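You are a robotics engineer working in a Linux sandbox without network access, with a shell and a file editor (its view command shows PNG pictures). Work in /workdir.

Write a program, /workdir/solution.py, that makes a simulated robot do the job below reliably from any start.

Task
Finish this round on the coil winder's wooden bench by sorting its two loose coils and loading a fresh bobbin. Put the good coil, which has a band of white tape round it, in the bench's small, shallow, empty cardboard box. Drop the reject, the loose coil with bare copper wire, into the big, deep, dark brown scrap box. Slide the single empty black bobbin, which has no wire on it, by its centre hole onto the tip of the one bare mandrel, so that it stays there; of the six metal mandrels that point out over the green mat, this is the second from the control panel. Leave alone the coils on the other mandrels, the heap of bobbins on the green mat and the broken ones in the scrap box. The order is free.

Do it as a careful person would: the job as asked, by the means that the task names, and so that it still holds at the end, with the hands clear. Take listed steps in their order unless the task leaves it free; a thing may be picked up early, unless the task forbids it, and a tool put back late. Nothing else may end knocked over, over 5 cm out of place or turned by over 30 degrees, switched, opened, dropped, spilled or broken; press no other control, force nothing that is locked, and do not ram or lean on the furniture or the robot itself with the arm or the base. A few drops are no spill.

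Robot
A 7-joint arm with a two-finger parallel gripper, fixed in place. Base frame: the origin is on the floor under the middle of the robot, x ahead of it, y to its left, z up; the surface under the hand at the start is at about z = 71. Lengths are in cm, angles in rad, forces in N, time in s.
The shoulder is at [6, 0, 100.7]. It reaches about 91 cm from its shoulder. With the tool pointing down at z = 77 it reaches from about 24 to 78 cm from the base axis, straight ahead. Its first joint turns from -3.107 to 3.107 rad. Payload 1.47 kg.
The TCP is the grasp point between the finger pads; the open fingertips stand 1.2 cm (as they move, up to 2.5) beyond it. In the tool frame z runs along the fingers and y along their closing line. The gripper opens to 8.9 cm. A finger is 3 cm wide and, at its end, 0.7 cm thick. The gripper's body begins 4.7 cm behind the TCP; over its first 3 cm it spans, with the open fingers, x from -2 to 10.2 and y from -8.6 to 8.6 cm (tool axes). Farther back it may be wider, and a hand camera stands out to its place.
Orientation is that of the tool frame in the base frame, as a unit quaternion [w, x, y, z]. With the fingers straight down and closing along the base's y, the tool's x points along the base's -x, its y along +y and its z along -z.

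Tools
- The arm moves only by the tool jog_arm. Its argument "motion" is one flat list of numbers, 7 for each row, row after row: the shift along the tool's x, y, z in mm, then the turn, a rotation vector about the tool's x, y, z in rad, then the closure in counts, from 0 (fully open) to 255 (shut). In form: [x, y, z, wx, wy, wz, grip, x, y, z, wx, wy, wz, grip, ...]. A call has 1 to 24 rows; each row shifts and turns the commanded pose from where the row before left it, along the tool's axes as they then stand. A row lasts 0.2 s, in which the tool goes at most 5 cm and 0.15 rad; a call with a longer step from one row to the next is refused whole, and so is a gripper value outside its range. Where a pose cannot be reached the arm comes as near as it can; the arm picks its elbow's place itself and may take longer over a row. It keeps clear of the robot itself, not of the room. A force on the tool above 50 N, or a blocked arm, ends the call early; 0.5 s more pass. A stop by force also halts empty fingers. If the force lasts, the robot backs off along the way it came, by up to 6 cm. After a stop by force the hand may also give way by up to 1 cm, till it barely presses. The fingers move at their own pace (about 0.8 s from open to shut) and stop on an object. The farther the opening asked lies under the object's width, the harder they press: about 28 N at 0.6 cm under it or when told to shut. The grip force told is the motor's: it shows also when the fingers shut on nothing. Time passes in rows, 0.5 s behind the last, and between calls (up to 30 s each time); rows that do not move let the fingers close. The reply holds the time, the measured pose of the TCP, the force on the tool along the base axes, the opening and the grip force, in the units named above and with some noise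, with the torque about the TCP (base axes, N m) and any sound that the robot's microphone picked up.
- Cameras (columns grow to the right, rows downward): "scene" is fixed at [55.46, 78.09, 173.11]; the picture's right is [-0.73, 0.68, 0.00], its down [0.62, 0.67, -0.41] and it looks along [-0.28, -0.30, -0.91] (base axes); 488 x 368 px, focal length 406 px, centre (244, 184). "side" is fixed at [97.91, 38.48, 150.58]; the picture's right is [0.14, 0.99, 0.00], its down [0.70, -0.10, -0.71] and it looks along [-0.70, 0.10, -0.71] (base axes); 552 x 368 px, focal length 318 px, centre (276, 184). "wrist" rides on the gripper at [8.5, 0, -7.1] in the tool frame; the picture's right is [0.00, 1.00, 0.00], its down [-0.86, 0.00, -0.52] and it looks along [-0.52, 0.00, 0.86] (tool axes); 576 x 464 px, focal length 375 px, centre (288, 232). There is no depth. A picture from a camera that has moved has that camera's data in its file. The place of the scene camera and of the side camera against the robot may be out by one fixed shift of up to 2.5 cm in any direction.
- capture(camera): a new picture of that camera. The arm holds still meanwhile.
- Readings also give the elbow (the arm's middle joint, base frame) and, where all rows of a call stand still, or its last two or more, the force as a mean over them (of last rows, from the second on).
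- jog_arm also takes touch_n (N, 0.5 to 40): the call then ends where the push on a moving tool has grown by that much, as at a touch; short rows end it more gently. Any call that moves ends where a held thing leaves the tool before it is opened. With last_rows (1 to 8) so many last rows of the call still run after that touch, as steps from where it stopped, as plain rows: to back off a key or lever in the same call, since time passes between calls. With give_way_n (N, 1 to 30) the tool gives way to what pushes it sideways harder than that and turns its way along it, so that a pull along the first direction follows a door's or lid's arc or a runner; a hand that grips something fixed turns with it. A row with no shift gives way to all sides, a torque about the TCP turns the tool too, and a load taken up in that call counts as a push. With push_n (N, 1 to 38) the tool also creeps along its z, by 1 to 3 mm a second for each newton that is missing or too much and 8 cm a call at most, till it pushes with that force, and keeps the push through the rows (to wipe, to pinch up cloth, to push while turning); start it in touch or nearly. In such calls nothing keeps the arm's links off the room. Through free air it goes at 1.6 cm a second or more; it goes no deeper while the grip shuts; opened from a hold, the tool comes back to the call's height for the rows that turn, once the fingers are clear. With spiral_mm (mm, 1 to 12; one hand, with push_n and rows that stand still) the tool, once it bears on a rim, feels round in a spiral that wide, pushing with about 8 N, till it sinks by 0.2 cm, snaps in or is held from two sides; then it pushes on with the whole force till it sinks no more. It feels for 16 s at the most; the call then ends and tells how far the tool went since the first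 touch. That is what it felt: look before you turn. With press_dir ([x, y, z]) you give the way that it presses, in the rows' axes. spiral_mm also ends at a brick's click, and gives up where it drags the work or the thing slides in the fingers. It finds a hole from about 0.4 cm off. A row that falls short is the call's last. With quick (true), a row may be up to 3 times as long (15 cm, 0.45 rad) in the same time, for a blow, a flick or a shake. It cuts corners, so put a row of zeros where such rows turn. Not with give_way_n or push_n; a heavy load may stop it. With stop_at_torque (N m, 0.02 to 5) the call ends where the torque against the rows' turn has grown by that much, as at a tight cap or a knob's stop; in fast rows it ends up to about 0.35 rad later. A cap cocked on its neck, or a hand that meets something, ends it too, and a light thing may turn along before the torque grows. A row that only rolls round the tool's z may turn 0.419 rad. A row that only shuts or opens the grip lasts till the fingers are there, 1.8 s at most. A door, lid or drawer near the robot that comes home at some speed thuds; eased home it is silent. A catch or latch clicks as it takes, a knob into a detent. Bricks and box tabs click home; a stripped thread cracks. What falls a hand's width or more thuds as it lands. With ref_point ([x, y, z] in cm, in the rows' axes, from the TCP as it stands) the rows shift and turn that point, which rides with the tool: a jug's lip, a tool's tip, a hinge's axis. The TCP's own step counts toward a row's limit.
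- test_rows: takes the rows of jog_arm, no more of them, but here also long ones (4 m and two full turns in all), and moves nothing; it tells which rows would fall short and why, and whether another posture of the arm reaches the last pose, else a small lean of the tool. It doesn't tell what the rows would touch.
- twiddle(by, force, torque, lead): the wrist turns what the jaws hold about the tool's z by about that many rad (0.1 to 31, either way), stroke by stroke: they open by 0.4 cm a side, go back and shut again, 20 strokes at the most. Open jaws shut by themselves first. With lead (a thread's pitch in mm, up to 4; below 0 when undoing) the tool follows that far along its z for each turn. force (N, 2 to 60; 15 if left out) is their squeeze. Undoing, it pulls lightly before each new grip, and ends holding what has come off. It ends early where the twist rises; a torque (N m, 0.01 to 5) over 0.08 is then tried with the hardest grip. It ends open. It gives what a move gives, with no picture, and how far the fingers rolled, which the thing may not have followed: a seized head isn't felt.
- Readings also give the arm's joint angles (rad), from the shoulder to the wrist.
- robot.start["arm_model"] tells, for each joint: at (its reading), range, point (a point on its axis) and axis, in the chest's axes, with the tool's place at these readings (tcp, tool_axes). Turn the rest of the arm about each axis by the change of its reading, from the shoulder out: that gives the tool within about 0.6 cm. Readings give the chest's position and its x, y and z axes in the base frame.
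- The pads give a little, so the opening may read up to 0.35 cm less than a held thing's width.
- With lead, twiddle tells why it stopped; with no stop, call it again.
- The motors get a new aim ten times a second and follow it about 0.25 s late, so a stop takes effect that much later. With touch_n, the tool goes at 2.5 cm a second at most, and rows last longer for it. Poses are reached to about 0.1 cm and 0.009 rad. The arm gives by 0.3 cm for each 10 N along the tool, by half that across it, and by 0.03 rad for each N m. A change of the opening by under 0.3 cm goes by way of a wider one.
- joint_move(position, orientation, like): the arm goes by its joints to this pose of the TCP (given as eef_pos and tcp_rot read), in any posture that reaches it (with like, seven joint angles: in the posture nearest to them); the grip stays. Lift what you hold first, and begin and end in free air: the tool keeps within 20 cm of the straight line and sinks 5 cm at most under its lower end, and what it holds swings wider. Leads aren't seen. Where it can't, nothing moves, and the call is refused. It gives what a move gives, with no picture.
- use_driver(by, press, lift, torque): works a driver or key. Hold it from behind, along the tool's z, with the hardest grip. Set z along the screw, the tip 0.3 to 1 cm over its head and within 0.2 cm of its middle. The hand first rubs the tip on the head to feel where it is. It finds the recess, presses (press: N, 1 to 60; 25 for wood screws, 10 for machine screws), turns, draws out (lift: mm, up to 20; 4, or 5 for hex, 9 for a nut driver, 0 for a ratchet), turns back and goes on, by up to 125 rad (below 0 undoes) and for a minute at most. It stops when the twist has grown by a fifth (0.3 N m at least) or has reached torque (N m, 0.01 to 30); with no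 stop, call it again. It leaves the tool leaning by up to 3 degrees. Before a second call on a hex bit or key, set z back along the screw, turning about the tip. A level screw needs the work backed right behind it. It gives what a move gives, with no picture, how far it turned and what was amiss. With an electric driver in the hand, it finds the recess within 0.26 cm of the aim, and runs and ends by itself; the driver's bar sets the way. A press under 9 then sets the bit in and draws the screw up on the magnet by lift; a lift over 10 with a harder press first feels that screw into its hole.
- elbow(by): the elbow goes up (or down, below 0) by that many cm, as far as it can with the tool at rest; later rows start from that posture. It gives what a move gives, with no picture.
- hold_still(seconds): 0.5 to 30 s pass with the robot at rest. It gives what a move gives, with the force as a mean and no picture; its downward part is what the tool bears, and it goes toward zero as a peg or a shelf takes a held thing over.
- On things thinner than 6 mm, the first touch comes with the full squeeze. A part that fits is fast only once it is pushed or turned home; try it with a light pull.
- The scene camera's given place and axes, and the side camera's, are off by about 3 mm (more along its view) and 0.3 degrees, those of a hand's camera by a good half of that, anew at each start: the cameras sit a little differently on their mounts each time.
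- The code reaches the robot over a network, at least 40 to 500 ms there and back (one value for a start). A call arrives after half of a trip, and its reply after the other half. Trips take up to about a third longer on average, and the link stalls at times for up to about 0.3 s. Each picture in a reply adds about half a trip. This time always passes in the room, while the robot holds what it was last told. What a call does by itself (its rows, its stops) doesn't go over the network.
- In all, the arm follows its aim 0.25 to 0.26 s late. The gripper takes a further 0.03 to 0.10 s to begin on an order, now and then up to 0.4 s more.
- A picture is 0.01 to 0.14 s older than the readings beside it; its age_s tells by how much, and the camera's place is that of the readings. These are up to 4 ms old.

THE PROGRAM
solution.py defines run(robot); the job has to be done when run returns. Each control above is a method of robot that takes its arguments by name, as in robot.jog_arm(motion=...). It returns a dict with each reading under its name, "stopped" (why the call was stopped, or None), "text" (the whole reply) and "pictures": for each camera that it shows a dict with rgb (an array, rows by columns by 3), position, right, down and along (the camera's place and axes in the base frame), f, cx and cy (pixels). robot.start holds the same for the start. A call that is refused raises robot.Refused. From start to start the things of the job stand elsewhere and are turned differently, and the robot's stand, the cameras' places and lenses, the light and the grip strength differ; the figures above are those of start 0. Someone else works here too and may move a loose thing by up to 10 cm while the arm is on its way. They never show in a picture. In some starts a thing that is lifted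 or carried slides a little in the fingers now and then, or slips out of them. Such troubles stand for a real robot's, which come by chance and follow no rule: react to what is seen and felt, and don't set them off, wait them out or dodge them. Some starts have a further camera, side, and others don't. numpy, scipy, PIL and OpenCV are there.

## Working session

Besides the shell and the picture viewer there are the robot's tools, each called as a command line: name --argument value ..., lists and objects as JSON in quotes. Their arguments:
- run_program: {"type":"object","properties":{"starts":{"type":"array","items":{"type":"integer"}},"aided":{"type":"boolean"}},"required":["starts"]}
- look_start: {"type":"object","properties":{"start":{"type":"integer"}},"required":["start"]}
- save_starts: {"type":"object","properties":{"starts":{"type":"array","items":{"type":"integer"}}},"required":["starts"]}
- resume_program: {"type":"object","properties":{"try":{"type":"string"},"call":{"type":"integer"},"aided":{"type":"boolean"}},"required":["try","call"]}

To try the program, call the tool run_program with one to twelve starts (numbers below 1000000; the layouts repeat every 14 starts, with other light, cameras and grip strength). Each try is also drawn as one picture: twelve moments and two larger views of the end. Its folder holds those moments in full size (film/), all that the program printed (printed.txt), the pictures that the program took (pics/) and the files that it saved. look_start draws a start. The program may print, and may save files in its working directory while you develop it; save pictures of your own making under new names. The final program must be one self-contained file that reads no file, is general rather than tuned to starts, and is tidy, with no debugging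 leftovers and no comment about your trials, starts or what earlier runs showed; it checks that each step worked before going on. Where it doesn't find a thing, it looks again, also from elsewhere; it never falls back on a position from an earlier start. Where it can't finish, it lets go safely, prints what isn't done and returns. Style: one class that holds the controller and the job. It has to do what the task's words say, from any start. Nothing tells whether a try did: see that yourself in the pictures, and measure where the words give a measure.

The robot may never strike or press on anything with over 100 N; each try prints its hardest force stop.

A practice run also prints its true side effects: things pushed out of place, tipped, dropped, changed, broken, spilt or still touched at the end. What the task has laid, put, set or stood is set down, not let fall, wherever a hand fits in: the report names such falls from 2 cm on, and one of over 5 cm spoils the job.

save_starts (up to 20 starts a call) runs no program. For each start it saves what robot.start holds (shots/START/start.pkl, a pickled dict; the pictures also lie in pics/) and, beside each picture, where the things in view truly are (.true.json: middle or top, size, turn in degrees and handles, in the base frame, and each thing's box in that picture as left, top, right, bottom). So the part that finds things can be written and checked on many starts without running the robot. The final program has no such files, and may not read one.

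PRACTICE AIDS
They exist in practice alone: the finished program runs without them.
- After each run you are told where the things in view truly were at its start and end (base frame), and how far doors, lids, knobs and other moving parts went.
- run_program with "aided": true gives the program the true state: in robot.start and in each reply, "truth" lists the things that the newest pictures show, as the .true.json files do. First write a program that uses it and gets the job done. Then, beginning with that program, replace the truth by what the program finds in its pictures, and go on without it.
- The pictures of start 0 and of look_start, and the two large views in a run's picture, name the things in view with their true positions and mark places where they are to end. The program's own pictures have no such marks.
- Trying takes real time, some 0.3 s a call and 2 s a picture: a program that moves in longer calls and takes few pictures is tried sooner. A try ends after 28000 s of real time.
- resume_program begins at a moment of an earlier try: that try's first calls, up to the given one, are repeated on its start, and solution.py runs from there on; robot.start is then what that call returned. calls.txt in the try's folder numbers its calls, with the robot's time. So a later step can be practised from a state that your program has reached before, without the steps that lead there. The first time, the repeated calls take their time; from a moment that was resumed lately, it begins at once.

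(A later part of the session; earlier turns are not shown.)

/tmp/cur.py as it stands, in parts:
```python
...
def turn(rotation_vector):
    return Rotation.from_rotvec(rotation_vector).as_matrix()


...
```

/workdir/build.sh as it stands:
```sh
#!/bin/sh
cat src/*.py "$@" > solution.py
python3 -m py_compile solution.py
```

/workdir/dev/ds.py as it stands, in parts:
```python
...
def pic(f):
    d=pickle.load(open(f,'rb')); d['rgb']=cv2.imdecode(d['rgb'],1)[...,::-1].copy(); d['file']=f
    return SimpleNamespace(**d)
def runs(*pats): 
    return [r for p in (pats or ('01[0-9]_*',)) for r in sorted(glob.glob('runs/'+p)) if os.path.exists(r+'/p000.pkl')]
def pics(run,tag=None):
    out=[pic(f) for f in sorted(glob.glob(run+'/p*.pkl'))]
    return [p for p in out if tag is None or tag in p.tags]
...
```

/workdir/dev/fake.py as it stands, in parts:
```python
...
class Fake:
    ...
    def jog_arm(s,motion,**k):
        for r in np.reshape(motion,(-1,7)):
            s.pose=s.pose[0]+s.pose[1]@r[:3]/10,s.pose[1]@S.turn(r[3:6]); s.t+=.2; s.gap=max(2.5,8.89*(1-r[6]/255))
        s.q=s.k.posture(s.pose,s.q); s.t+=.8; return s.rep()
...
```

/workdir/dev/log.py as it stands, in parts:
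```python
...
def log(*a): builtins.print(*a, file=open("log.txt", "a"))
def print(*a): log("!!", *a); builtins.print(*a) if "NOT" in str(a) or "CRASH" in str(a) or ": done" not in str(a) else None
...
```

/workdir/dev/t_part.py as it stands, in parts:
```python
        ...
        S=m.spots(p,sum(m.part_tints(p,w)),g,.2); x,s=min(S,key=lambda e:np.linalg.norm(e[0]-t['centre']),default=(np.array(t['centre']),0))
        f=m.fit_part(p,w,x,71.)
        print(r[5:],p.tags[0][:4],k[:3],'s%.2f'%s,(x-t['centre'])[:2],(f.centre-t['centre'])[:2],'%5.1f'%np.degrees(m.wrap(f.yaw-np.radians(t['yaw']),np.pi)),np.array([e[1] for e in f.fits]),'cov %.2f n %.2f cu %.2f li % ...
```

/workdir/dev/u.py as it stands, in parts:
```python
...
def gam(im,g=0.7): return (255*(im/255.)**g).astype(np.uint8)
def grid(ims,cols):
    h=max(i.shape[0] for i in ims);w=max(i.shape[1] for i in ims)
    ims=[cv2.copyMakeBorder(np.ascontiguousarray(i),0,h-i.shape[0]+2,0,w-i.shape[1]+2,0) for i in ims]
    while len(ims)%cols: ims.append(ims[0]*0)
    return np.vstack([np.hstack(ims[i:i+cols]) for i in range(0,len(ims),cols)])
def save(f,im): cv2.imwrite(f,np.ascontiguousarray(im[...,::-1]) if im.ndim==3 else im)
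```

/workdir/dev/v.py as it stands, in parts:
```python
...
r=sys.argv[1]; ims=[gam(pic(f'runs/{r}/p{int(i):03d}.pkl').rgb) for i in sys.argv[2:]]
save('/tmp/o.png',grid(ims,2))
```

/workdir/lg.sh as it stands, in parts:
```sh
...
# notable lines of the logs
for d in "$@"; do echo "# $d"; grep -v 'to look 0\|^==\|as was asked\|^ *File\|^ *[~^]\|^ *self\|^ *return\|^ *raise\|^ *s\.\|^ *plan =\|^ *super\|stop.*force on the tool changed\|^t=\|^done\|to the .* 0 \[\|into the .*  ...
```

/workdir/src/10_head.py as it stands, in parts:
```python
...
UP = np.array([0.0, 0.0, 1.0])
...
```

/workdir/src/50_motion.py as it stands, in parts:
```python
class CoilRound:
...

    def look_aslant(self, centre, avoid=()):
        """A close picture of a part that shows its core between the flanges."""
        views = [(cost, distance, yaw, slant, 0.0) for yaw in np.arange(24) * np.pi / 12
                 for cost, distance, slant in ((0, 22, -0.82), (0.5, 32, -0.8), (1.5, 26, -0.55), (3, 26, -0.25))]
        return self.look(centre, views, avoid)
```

```bash
cd /workdir; cat > dev/t_fail.py <<'E'
import sys; sys.path.insert(0,'dev')
from ds import *
import re
ims=[]
for r in runs(*sys.argv[1:]):
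    L=open(r+'/log.txt').read().split('\n')
    for i,l in enumerate(L):
        if '.fit_part' in l and ('None' in l or 'ly1' in l) or ('inspect' in l and 'look_aslant' in l and '.fit_part' not in L[i+1]):
            n=re.search(r'p(\d\d\d)',l if 'inspect' in l else L[i-1]).group(1)
            q=pic(f'{r}/p{n}.pkl')
            im=gam(q.rgb)[150:460,130:440].copy()
            cv2.putText(im,r[-3:]+' '+n+' '+l.strip()[:30],(3,12),0,0.4,(255,255,0)); ims.append(im)
save('/tmp/o.png',grid(ims[:20],5))
E
python3 dev/t_fail.py '020_*'
```

```text
(no output)
```

View /tmp/o.png

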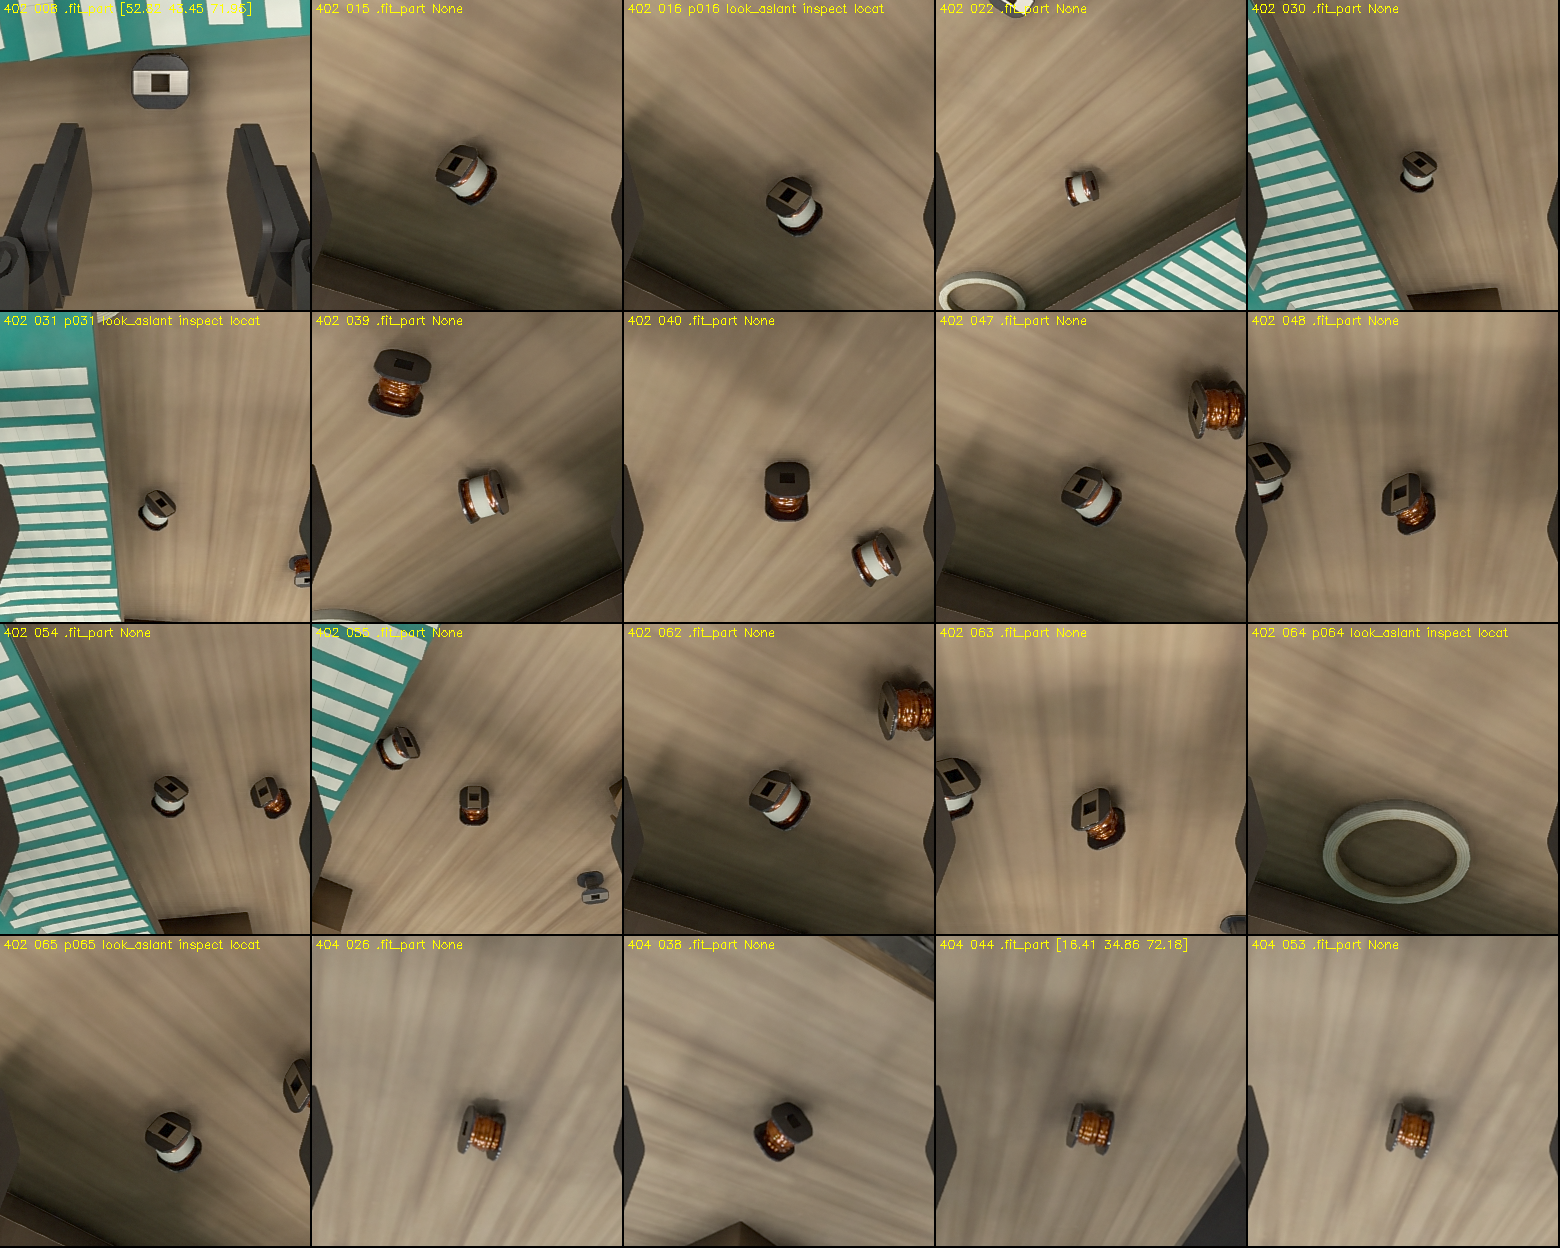

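```bash
cd /workdir; cat dev/t_part.py | head -60; ls runs; python3 - <<'E'
import sys; sys.path.insert(0,'dev')
from ds import *
import collections
for r in runs('01[0-9]_*')[::4]:
    ps=pics(r); print(r, collections.Counter(p.tags[0] if p.tags else '' for p in ps), list(vars(ps[3]).keys())[-12:])
E
```

```text
import sys; sys.path.insert(0,'dev')
from ds import *
m=code()
NAMES = {m.GOOD: "taped coil", m.REJECT: "loosely wound reject coil", m.BOBBIN: "empty bobbin"}
def wood(P,c,y):
    g=m.level_grid(c-9*m.UP,y,np.arange(-28,62,1.),np.arange(-38,-3,1.))
    return np.median(np.concatenate([m.sample(p,p.warmth,g)[m.sample(p,p.free,g)>.99] for p in P]))
L=[]
for r in runs(*sys.argv[2:]):
    A=[prep(m,q) for q in pics(r)]; P=A[:3]; c,y=P[0].corner,P[0].yaw; w=wood(P,c,y); Rb=m.turn(y*m.UP)
    g=m.level_grid(c-8*m.UP,y,np.arange(-34,70,.2),np.arange(-43,18,.2))
    if 's' in sys.argv[1]:
      print(r)
      for p in P:
        o=[]
        for x,s in m.spots(p,sum(m.part_tints(p,w)),g,.2):
            d,k=min((np.linalg.norm((x-P[2].T[n]['centre'])[:2]),k) for k,n in NAMES.items())
            o.append('%s %.1f s%.2f'%(k[:3],d,s) if d<2 else '(%.0f %.0f s%.2f)'%(*((x-c)@Rb)[:2],s))
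        print('   ',*o)
    if 'f' in sys.argv[1]:
      todo=list(zip(A[3:6],NAMES))+[(p,p.kind) for p in A if p.tags[0]=='recheck']
      for p,k in todo:
        t=p.T[NAMES[k]]; t0=time.time()
        S=m.spots(p,sum(m.part_tints(p,w)),g,.2); x,s=min(S,key=lambda e:np.linalg.norm(e[0]-t['centre']),default=(np.array(t['centre']),0))
        f=m.fit_part(p,w,x,71.)
        print(r[5:],p.tags[0][:4],k[:3],'s%.2f'%s,(x-t['centre'])[:2],(f.centre-t['centre'])[:2],'%5.1f'%np.degrees(m.wrap(f.yaw-np.radians(t['yaw']),np.pi)),np.array([e[1] for e in f.fits]),'cov %.2f n %.2f cu %.2f li %.2f'%(f.cover,f.n,f.copper,f.light),'%.1fs'%(time.time()-t0))
002_start0
003_start0
004_start0
005_start0
006_start0
007_start0
008_start0
009_start0
010_start0
011_start10
011_start2
011_start3
011_start7
012_start10
012_start7
013_start0
014_start102
014_start105
014_start108
014_start111
014_start113
014_start120
015_start10
016_start206
016_start218
016_start229
016_start235
016_start249
016_start264
018_start400
018_start401
019_start402
019_start403
019_start404
019_start405
019_start406
019_start407
020_start402
020_start403
020_start404
runs/010_start0 Counter({'look': 9, 'recheck': 3, 'measure_mandrel': 3, 'box_stands': 2, 'confirm_in': 2, 'recover': 2, 'held_bobbin': 1, 'depth_on': 1}) ['pose', 'gap', 'truth', 'T', 'tags', 'clock', 'kind', 'corner', 'yaw', 'holding', 'camera', 'file']
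runs/011_start7 Counter({'look': 12, 'recover': 4, 'recheck': 2, 'box_stands': 2, 'confirm_in': 1}) ['pose', 'gap', 'truth', 'T', 'tags', 'clock', 'kind', 'corner', 'yaw', 'holding', 'camera', 'file']
runs/014_start105 Counter({'look': 6, 'recheck': 3, 'box_stands': 2, 'confirm_in': 2, 'recover': 2}) ['pose', 'gap', 'truth', 'T', 'tags', 'clock', 'kind', 'corner', 'yaw', 'holding', 'camera', 'file']
runs/014_start120 Counter({'look': 6, 'recheck': 3, 'box_stands': 2, 'confirm_in': 2, 'recover': 2}) ['pose', 'gap', 'truth', 'T', 'tags', 'clock', 'kind', 'corner', 'yaw', 'holding', 'camera', 'file']
runs/016_start235 Counter({'look': 6, 'recheck': 2, 'box_stands': 2, 'recover': 2, 'confirm_in': 1}) ['pose', 'gap', 'truth', 'T', 'tags', 'clock', 'kind', 'corner', 'yaw', 'holding', 'camera', 'file']
runs/018_start401 Counter({'look': 11, 'pick': 3, 'measure_mandrel': 3, 'held_bobbin': 3, 'box_stands': 2, 'depth_on_mandrel': 2, 'find_bench': 1}) ['tags', 'clock', 'kind', 'corner', 'yaw', 'holding', 'camera', 'wood', 'tip', 'grip', 'boxes', 'file']
runs/019_start405 Counter({'look': 11, 'pick': 3, 'measure_mandrel': 3, 'held_bobbin': 3, 'box_stands': 2, 'depth_on_mandrel': 2, 'find_bench': 1}) ['tags', 'clock', 'kind', 'corner', 'yaw', 'holding', 'camera', 'wood', 'tip', 'grip', 'boxes', 'file']
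```

```bash
cd /workdir; cat > dev/x_mat.py <<'E'

class Exp(Log):
    """bobbin only; it slips out near the mandrel"""
    def __init__(s, robot):
        super().__init__(robot); s.spilt = set()
        s.rng = np.random.default_rng(int(robot.start["pictures"]["scene"]["rgb"].sum()) + SEED)
        s.when = s.rng.integers(0, 5)
    def finish(s, kind):
        if kind == BOBBIN: super().finish(kind)
    def spill(s):
        if s.holding and s.kind not in s.spilt:
            s.spilt.add(s.kind); log("## spill", s.kind, (s.pose[0] - s.corner + 80 * UP) @ turn(s.yaw * UP))
            s.robot.jog_arm(motion=[0, 0, 0, 0, 0, 0, 150]); s.robot.jog_arm(motion=[0] * 6 + [255])
    def picture(s, camera="wrist"):
        if s.holding and abs(s.pose[1][2, 2]) < 0.3:
            s.when -= 1
            if s.when < 0: s.spill()
        return super().picture(camera)
Runner = Exp
SEED = 0
E
./build.sh dev/log.py dev/x_mat.py
```

```text
(no output)
```

run_program --starts '[408,409,410,411]'

```text
start 408: the program ran to its end; ended at 77 s after 54 calls; force stops 0; side effects: none; picture: runs/021_start408/film.png
truly, at the start (base frame, cm): taped coil middle [51.0, -42.1, 71.9], turned 136.0 degrees; empty packing box middle [39.6, -70.9, 74.5], turned 130.0 degrees; loosely wound reject coil middle [44.4, -21.3, 71.9], turned 132.0 degrees; brown scrap box middle [60.2, -8.1, 78.0], turned -177.0 degrees; empty bobbin middle [41.9, -32.0, 71.9], turned 168.0 degrees; second side A mandrel top [69.8, -37.6, 94.1], turned -90.0 degrees; emergency stop knob middle [71.0, 0.4, 94.6], slid to 0.0 (shut 0.0, open 0.7); yellow reset button middle [73.0, -3.7, 93.5], slid to -0.0 (shut 0.0, open 0.4); red stop button middle [74.1, -8.0, 93.3], slid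 to -0.0 (shut 0.0, open 0.4); broken bobbin middle [56.6, -2.8, 72.3], turned 179.0 degrees; broken bobbin middle [54.5, -12.7, 72.3], turned -101.0 degrees; green start button middle [75.4, -12.5, 93.1], slid to -0.0 (shut 0.0, open 0.4); turret clamp lever middle [72.2, -18.0, 91.4], turned to -0.0 degrees (shut 0.0, open 55.0); broken bobbin middle [59.5, -10.8, 72.3], turned -141.0 degrees
truly, at the end (base frame, cm): taped coil middle [51.0, -42.1, 71.9], turned 136.0 degrees; empty packing box middle [39.6, -70.9, 74.5], turned 130.0 degrees; loosely wound reject coil middle [44.4, -21.3, 71.9], turned 132.0 degrees; brown scrap box middle [60.2, -8.1, 78.0], turned -177.0 degrees; empty bobbin middle [66.0, -42.8, 81.0], turned 174.0 degrees; second side A mandrel top [69.8, -37.6, 94.1], turned -90.0 degrees; tape strip middle [60.7, -38.8, 80.0], turned -87.0 degrees; tape strip middle [60.6, -41.8, 80.0], turned -87.0 degrees; wound coil middle [69.8, -27.6, 93.7], turned -90.0 degrees; tape strip middle [60.6, -52.0, 80.0], turned -86.0 degrees; tape strip middle [60.7, -53.5, 80.0], turned -86.0 degrees; wound coil middle [69.8, -47.6, 93.7], turned -90.0 degrees
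truly, parts that move: emergency stop knob slides from 0 (shut) to 7 (open) mm: 0 at the start, 0 to 0 on the way, 0 at the end; yellow reset button slides from 0 (shut) to 4 (open) mm: -0 at the start, -0 to -0 on the way, -0 at the end; red stop button slides from 0 (shut) to 4 (open) mm: -0 at the start, -0 to -0 on the way, -0 at the end; green start button slides from 0 (shut) to 4 (open) mm: -0 at the start, -0 to -0 on the way, -0 at the end; turret clamp lever turns from 0 (shut) to 55 (open) degrees: -0 at the start, -0 to -0 on the way, -0 at the end; tape strip length turns from 0 (shut) to 110 (open) degrees: -0.1 at the start, -0.1 to -0.1 on the way, -0.1 at the end; tape strip length turns from 0 (shut) to 110 (open) degrees: -0.1 at the start, -0.1 to -0.1 on the way, -0.1 at the end; tape strip length turns from 0 (shut) to 110 (open) degrees: -0.1 at the start, -0.1 to -0.1 on the way, -0.1 at the end
empty bobbin: the part slipped out of the fingers
good coil: NOT DONE
reject coil: NOT DONE

start 409: the program ran to its end; ended at 229 s after 160 calls; force stops 0; side effects: none; picture: runs/021_start409/film.png
truly, at the start (base frame, cm): taped coil middle [40.9, 58.8, 71.9], turned 2.0 degrees; empty packing box middle [63.3, 37.9, 74.5], turned -1.0 degrees; loosely wound reject coil middle [28.1, 55.8, 71.9], turned -111.0 degrees; brown scrap box middle [1.8, 74.0, 78.0], turned -32.0 degrees; empty bobbin middle [35.4, 36.8, 71.9], turned -101.0 degrees; second side A mandrel top [37.6, 79.8, 94.1], turned 0.0 degrees; emergency stop knob middle [-0.5, 81.0, 94.6], slid to 0.0 (shut 0.0, open 0.7); yellow reset button middle [3.7, 83.0, 93.5], slid to -0.0 (shut 0.0, open 0.4); red stop button middle [7.9, 84.1, 93.3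], slid to -0.0 (shut 0.0, open 0.4); broken bobbin middle [1.6, 67.6, 72.3], turned -36.0 degrees
truly, at the end (base frame, cm): taped coil middle [40.9, 58.8, 71.9], turned 2.0 degrees; empty packing box middle [63.3, 37.9, 74.5], turned -1.0 degrees; loosely wound reject coil middle [28.1, 55.8, 71.9], turned -111.0 degrees; brown scrap box middle [1.8, 74.0, 78.0], turned -32.0 degrees; empty bobbin middle [42.8, 75.3, 81.2], turned 115.0 degrees; second side A mandrel top [37.6, 79.8, 94.1], turned 0.0 degrees; tape strip middle [38.8, 70.7, 80.0], turned 3.0 degrees; tape strip middle [41.8, 70.6, 80.0], turned 3.0 degrees; wound coil middle [27.6, 79.8, 93.7], turned 0.0 degrees; tape strip middle [52.0, 70.7, 80.0], turned 4.0 degrees; tape strip middle [53.5, 70.7, 80.0], turned 4.0 degrees; wound coil middle [47.6, 79.8, 93.7], turned 0.0 degrees
truly, parts that move: emergency stop knob slides from 0 (shut) to 7 (open) mm: 0 at the start, 0 to 0 on the way, 0 at the end; yellow reset button slides from 0 (shut) to 4 (open) mm: -0 at the start, -0 to -0 on the way, -0 at the end; red stop button slides from 0 (shut) to 4 (open) mm: -0 at the start, -0 to -0 on the way, -0 at the end; turret clamp lever turns from 0 (shut) to 55 (open) degrees: -0 at the start, -0 to -0 on the way, -0 at the end; green start button slides from 0 (shut) to 4 (open) mm: -0 at the start, -0 to -0 on the way, -0 at the end; tape strip length turns from 0 (shut) to 110 (open) degrees: 0 at the start, -0.1 to 0 on the way, -0.1 at the end; tape strip end turns from 0 (shut) to 110 (open) degrees: -0 at the start, -0 to -0 on the way, -0 at the end; tape strip length turns from 0 (shut) to 110 (open) degrees: -0.1 at the start, -0.1 to -0.1 on the way, -0.1 at the end
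empty bobbin: the part slipped out of the fingers
empty bobbin: no clear way to look
empty bobbin: no clear way to look
empty bobbin: no clear way to look
empty bobbin: no clear way to look
empty bobbin: no clear way to look
empty bobbin: no clear way to look
empty bobbin: no clear way to look
good coil: NOT DONE
reject coil: NOT DONE
empty bobbin: NOT DONE

start 410: the program ran to its end; ended at 303 s after 165 calls; force stops 0; side effects: none; picture: runs/021_start410/film.png
truly, at the start (base frame, cm): taped coil middle [37.2, 49.7, 71.9], turned -76.0 degrees; empty packing box middle [64.1, 40.0, 74.5], turned -105.0 degrees; loosely wound reject coil middle [20.8, 44.9, 71.9], turned -80.0 degrees; brown scrap box middle [5.7, 65.1, 78.0], turned 18.0 degrees; empty bobbin middle [31.9, 36.2, 71.9], turned 51.0 degrees; second side A mandrel top [32.6, 79.8, 94.1], turned 0.0 degrees
truly, at the end (base frame, cm): taped coil middle [37.2, 49.7, 71.9], turned -76.0 degrees; empty packing box middle [64.1, 40.0, 74.5], turned -105.0 degrees; loosely wound reject coil middle [20.8, 44.9, 71.9], turned -80.0 degrees; brown scrap box middle [5.7, 65.1, 78.0], turned 18.0 degrees; empty bobbin middle [22.4, 78.8, 81.4], turned 41.0 degrees; second side A mandrel top [32.6, 79.8, 94.1], turned 0.0 degrees; wound coil middle [22.6, 79.8, 93.7], turned 0.0 degrees; broken bobbin middle [10.5, 60.9, 72.3], turned 14.0 degrees; wound coil middle [42.6, 79.8, 93.7], turned 0.0 degrees
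truly, parts that move: emergency stop knob slides from 0 (shut) to 7 (open) mm: 0 at the start, 0 to 0 on the way, 0 at the end; yellow reset button slides from 0 (shut) to 4 (open) mm: -0 at the start, -0 to -0 on the way, -0 at the end; red stop button slides from 0 (shut) to 4 (open) mm: -0 at the start, -0 to -0 on the way, -0 at the end; turret clamp lever turns from 0 (shut) to 55 (open) degrees: -0 at the start, -0 to -0 on the way, -0 at the end; green start button slides from 0 (shut) to 4 (open) mm: -0 at the start, -0 to -0 on the way, -0 at the end; tape strip length turns from 0 (shut) to 110 (open) degrees: -0.1 at the start, -0.1 to -0.1 on the way, -0.1 at the end; tape strip length turns from 0 (shut) to 110 (open) degrees: 0.1 at the start, 0 to 0.1 on the way, 0 at the end; tape strip length turns from 0 (shut) to 110 (open) degrees: -0.1 at the start, -0.1 to -0 on the way, -0.1 at the end
empty bobbin: the part slipped out of the fingers
empty bobbin: no clear way to look
empty bobbin: no clear way to look
empty bobbin: no clear way to look
empty bobbin: no clear way to look
empty bobbin: no clear way to look
empty bobbin: no clear way to look
empty bobbin: no clear way to look
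good coil: NOT DONE
reject coil: NOT DONE
empty bobbin: NOT DONE

start 411: the program ran to its end; ended at 277 s after 181 calls; force stops 0; side effects: none; picture: runs/021_start411/film.png
truly, at the start (base frame, cm): taped coil middle [41.8, 65.0, 71.9], turned -174.0 degrees; empty packing box middle [65.9, 45.7, 74.5], turned -140.0 degrees; loosely wound reject coil middle [18.7, 52.9, 71.9], turned -51.0 degrees; brown scrap box middle [4.8, 68.7, 78.0], turned 87.0 degrees; empty bobbin middle [36.5, 48.6, 71.9], turned 72.0 degrees; second side A mandrel top [37.6, 79.8, 94.1], turned 0.0 degrees; wound coil middle [27.6, 79.8, 93.7], turned 0.0 degrees; tape strip middle [33.0, 70.9, 80.0], turned 4.0 degrees; tape strip middle [34.4, 70.8, 80.0], turned 4.0 degrees; tape strip middle [35.9, 70.9, 80.0], turned 4.0 degrees; tape strip middle [37.4, 70.9, 80.0], turned 4.0 degrees; tape strip middle [38.8, 70.7, 80.0], turned 3.0 degrees; tape strip length middle [35.8, 72.2, 80.0], turned to -0.1 degrees (shut 0.0, open 110.0); tape strip middle [40.2, 70.8, 80.0], turned 3.0 degrees; tape strip length middle [37.3, 72.1, 80.0], turned to -0.1 degrees (shut 0.0, open 110.0); tape strip length middle [38.7, 71.9, 80.0], turned to -0.1 degrees (shut 0.0, open 110.0)
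truly, at the end (base frame, cm): taped coil middle [41.8, 65.0, 71.9], turned -174.0 degrees; empty packing box middle [65.9, 45.7, 74.5], turned -140.0 degrees; loosely wound reject coil middle [18.7, 52.9, 71.9], turned -51.0 degrees; brown scrap box middle [4.8, 68.7, 78.0], turned 87.0 degrees; empty bobbin middle [36.1, 76.1, 81.0], turned 74.0 degrees; second side A mandrel top [37.6, 79.8, 94.1], turned 0.0 degrees; tape strip middle [34.4, 70.8, 80.0], turned 4.0 degrees; tape strip middle [38.8, 70.7, 80.0], turned 3.0 degrees; tape strip middle [40.2, 70.8, 80.0], turned 3.0 degrees; tape strip middle [28.7, 70.7, 80.0], turned 4.0 degrees; tape strip middle [41.8, 70.6, 80.0], turned 3.0 degrees; tape strip middle [44.6, 70.8, 80.0], turned 3.0 degrees; tape strip middle [46.1, 70.7, 80.0], turned 3.0 degrees; wound coil middle [27.6, 79.8, 93.7], turned 0.0 degrees; tape strip middle [52.0, 70.7, 80.0], turned 4.0 degrees; tape strip middle [53.5, 70.7, 80.0], turned 4.0 degrees
truly, parts that move: tape strip length turns from 0 (shut) to 110 (open) degrees: -0.1 at the start, -0.1 to -0.1 on the way, -0.1 at the end; tape strip length turns from 0 (shut) to 110 (open) degrees: -0.1 at the start, -0.1 to -0.1 on the way, -0.1 at the end; tape strip length turns from 0 (shut) to 110 (open) degrees: -0.1 at the start, -0.1 to 0 on the way, 0 at the end; turret clamp lever turns from 0 (shut) to 55 (open) degrees: -0 at the start, -0 to -0 on the way, -0 at the end; tape strip length turns from 0 (shut) to 110 (open) degrees: -0.1 at the start, -0.1 to -0.1 on the way, -0.1 at the end; emergency stop knob slides from 0 (shut) to 7 (open) mm: 0 at the start, 0 to 0 on the way, 0 at the end; red stop button slides from 0 (shut) to 4 (open) mm: -0 at the start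, -0 to -0 on the way, -0 at the end; yellow reset button slides from 0 (shut) to 4 (open) mm: -0 at the start, -0 to -0 on the way, -0 at the end
empty bobbin: the part slipped out of the fingers
empty bobbin: no clear way to look
empty bobbin: no clear way to look
empty bobbin: no clear way to look
empty bobbin: no clear way to look
empty bobbin: no clear way to look
empty bobbin: no clear way to look
empty bobbin: no clear way to look
good coil: NOT DONE
reject coil: NOT DONE
empty bobbin: NOT DONE
```

```bash
cd /workdir; for r in 408 409 410 411; do echo; echo $r; sed -n '/## spill/,$p' runs/021_start$r/log.txt | head -24 | grep -v "find_box"| cut -c1-150; done
```

```text
408
## spill empty bobbin [12.51  2.08 93.74]
  p010 picture measure_mandrel slide_on
   .fit_mandrel [-0.03  0.04 -0.09] k3.12
  p011 picture held_bobbin slide_on
   .fit_bobbin [-0.89  0.45 -0.76] pitch 0.19 k2.29
!! empty bobbin: the part slipped out of the fingers
  p012 picture depth_on_mandrel depth_on_mandrel
   .fit_bobbin [-0.24  0.01  1.03] pitch -0.12 k1.72
   depth 1.9649823642137452
   to look 0 [ 10.   -30.64 103.24] tw 1.0 lean 0.70 room 21.6 [-1.23 -0.37 -0.06  2.38  0.77  1.05 -1.65]
  p013 picture look_down
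!! good coil: NOT DONE
!! reject coil: NOT DONE
!! empty bobbin: done
t=76 calls=39 pics=14

409
## spill empty bobbin [ 8.76  0.56 93.7 ]
  p008 picture measure_mandrel slide_on
!! empty bobbin: the part slipped out of the fingers
== empty bobbin t=48 calls=25 pics=9
   to look 0 [-14.   -18.64 105.24] tw 0.1 lean 0.70 room 19.7 [ 1.41 -0.29  0.05  2.39  0.26  0.35 -0.33]
  p009 picture look_down overview
   to look 0 [ 10.   -30.64 105.24] tw 0.6 lean 0.70 room 25.5 [ 0.77 -0.29  0.    2.3   0.75  0.74 -1.26]
  p010 picture look_down overview
   to look 0 [ 38.   -34.64 105.24] tw 1.0 lean 0.70 room 25.7 [ 0.36  0.49  0.01  1.32  0.72  1.16 -1.45]
  p011 picture look_down overview
   to look 0 [ 9.04 -9.2  79.91] tw 1.7 lean 0.00 room 3.4 [ 1.11  0.89  0.04  1.22 -0.03  1.04 -1.73]
  p012 picture look_aslant inspect
   .fit_part [41.15 58.81 71.95] 2 ly0 q0.80 [0.95 0.   0.05]
   to look 0 [ -4.23 -14.17  79.91] tw 1.8 lean 0.00 room 6.3 [ 1.34  0.56 -0.04  1.77  0.03  0.81 -1.85]
  p013 picture look_aslant inspect
   .fit_part [28.31 55.84 71.95] 70 ly0 q0.74 [0.   0.93 0.07]
   to look 0 [ 13.   -20.79 103.2 ] tw 0.6 lean 1.20 room 25.2 [ 0.79  0.02  0.03  2.19  1.75  0.7  -2.12]
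  p014 picture look_down locate
   no plans to look
!! empty bobbin: no clear way to look
== empty bobbin t=79 calls=40 pics=15
   to look 0 [ 38.   -34.64 105.24] tw 1.0 lean 0.70 room 25.7 [ 0.36  0.48  0.01  1.32  0.71  1.16 -1.45]

410
## spill empty bobbin [ 8.67  0.59 93.7 ]
  p008 picture measure_mandrel slide_on
!! empty bobbin: the part slipped out of the fingers
== empty bobbin t=62 calls=27 pics=9
   to look 0 [-14.   -18.64 105.24] tw -0.0 lean 0.70 room 18.5 [ 1.54 -0.3   0.04  2.41  0.01  0.33  0.01]
  p009 picture look_down overview
   to look 0 [ 10.   -30.64 105.24] tw 0.5 lean 0.70 room 21.7 [ 0.9  -0.44  0.    2.44  0.69  0.67 -1.12]
  p010 picture look_down overview
   to look 0 [ 38.   -34.64 105.24] tw 1.0 lean 0.70 room 25.5 [ 0.4   0.27  0.    1.63  0.74  1.06 -1.48]
  p011 picture look_down overview
   to look 0 [ 10.6  -16.39  79.91] tw 1.5 lean 0.00 room 2.6 [ 1.14  0.59  0.    1.72 -0.    0.83 -1.48]
  p012 picture look_aslant inspect
   .fit_part [37.04 49.55 71.95] 102 ly0 q0.80 [0.94 0.02 0.05]
   to look 0 [ -6.6  -29.01  79.91] tw 2.3 lean 0.00 room 3.6 [ 1.28  0.12  0.12  2.44 -0.02  0.57 -2.25]
  p013 picture look_aslant inspect
   .fit_part [20.8  44.63 71.95] 101 ly0 q0.80 [0.   0.92 0.08]
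   to look 0 [ 13.   -20.79 103.2 ] tw 0.5 lean 1.20 room 19.4 [ 0.95 -0.1  -0.02  2.31  1.85  0.61 -2.17]
  p014 picture look_down locate
   no plans to look
!! empty bobbin: no clear way to look
== empty bobbin t=103 calls=44 pics=15
   to look 0 [ 38.   -34.64 105.24] tw 1.0 lean 0.70 room 25.5 [ 0.4   0.28  0.    1.62  0.75  1.06 -1.48]

411
## spill empty bobbin [16.66  0.53 93.64]
  p009 picture measure_mandrel slide_on
!! empty bobbin: the part slipped out of the fingers
== empty bobbin t=56 calls=31 pics=10
   to look 0 [-14.    -8.63 106.95] tw 0.1 lean 0.40 room 13.6 [ 1.46  0.15  0.02  1.7   0.04  0.89 -0.1 ]
  p010 picture look_down overview
   to look 0 [ 10.   -30.64 105.24] tw 0.6 lean 0.70 room 24.8 [ 0.78 -0.31  0.    2.33  0.75  0.74 -1.25]
  p011 picture look_down overview
   to look 0 [ 38.   -34.64 105.24] tw 1.0 lean 0.70 room 25.5 [ 0.36  0.45 -0.    1.38  0.72  1.14 -1.46]
  p012 picture look_down overview
   to look 0 [  1.16 -15.    79.91] tw -1.0 lean 0.00 room 4.3 [ 1.23  0.58 -0.01  1.74  0.    0.82  0.96]
  p013 picture look_aslant inspect
   .fit_part [18.58 53.13 71.95] 128 ly0 q0.85 [0.   0.89 0.11]
   to look 0 [ 20.63 -11.39  79.91] tw -2.0 lean 0.00 room 7.4 [ 0.99  1.06 -0.02  0.9   0.02  1.18  2.02]
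  p014 picture look_aslant inspect
   .fit_part [41.97 65.29 71.95] 5 ly0 q0.77 [0.87 0.13 0.  ]
   to look 0 [ 13.   -20.79 103.2 ] tw 0.6 lean 1.20 room 23.8 [ 0.79 -0.01  0.04  2.21  1.75  0.69 -2.12]
  p015 picture look_down locate
   no plans to look
!! empty bobbin: no clear way to look
== empty bobbin t=92 calls=48 pics=16
   to look 0 [ 38.   -34.64 105.24] tw 1.0 lean 0.70 room 25.5 [ 0.36  0.44  0.    1.39  0.72  1.13 -1.46]
```

```bash
cd /workdir; cat > dev/v.py <<'E'
import sys; sys.path.insert(0,'dev')
from ds import *
ims=[]
for a in sys.argv[2:]:
    if '_' in a: r=a
    else: ims.append(gam(pic(f'runs/{r}/p{int(a):03d}.pkl').rgb))
save('/tmp/o.png',grid(ims,int(sys.argv[1])))
E
python3 dev/v.py 3 021_start408 11 12 021_start409 14 021_start410 14 021_start411 15 019_start403 23
```

```text
(no output)
```

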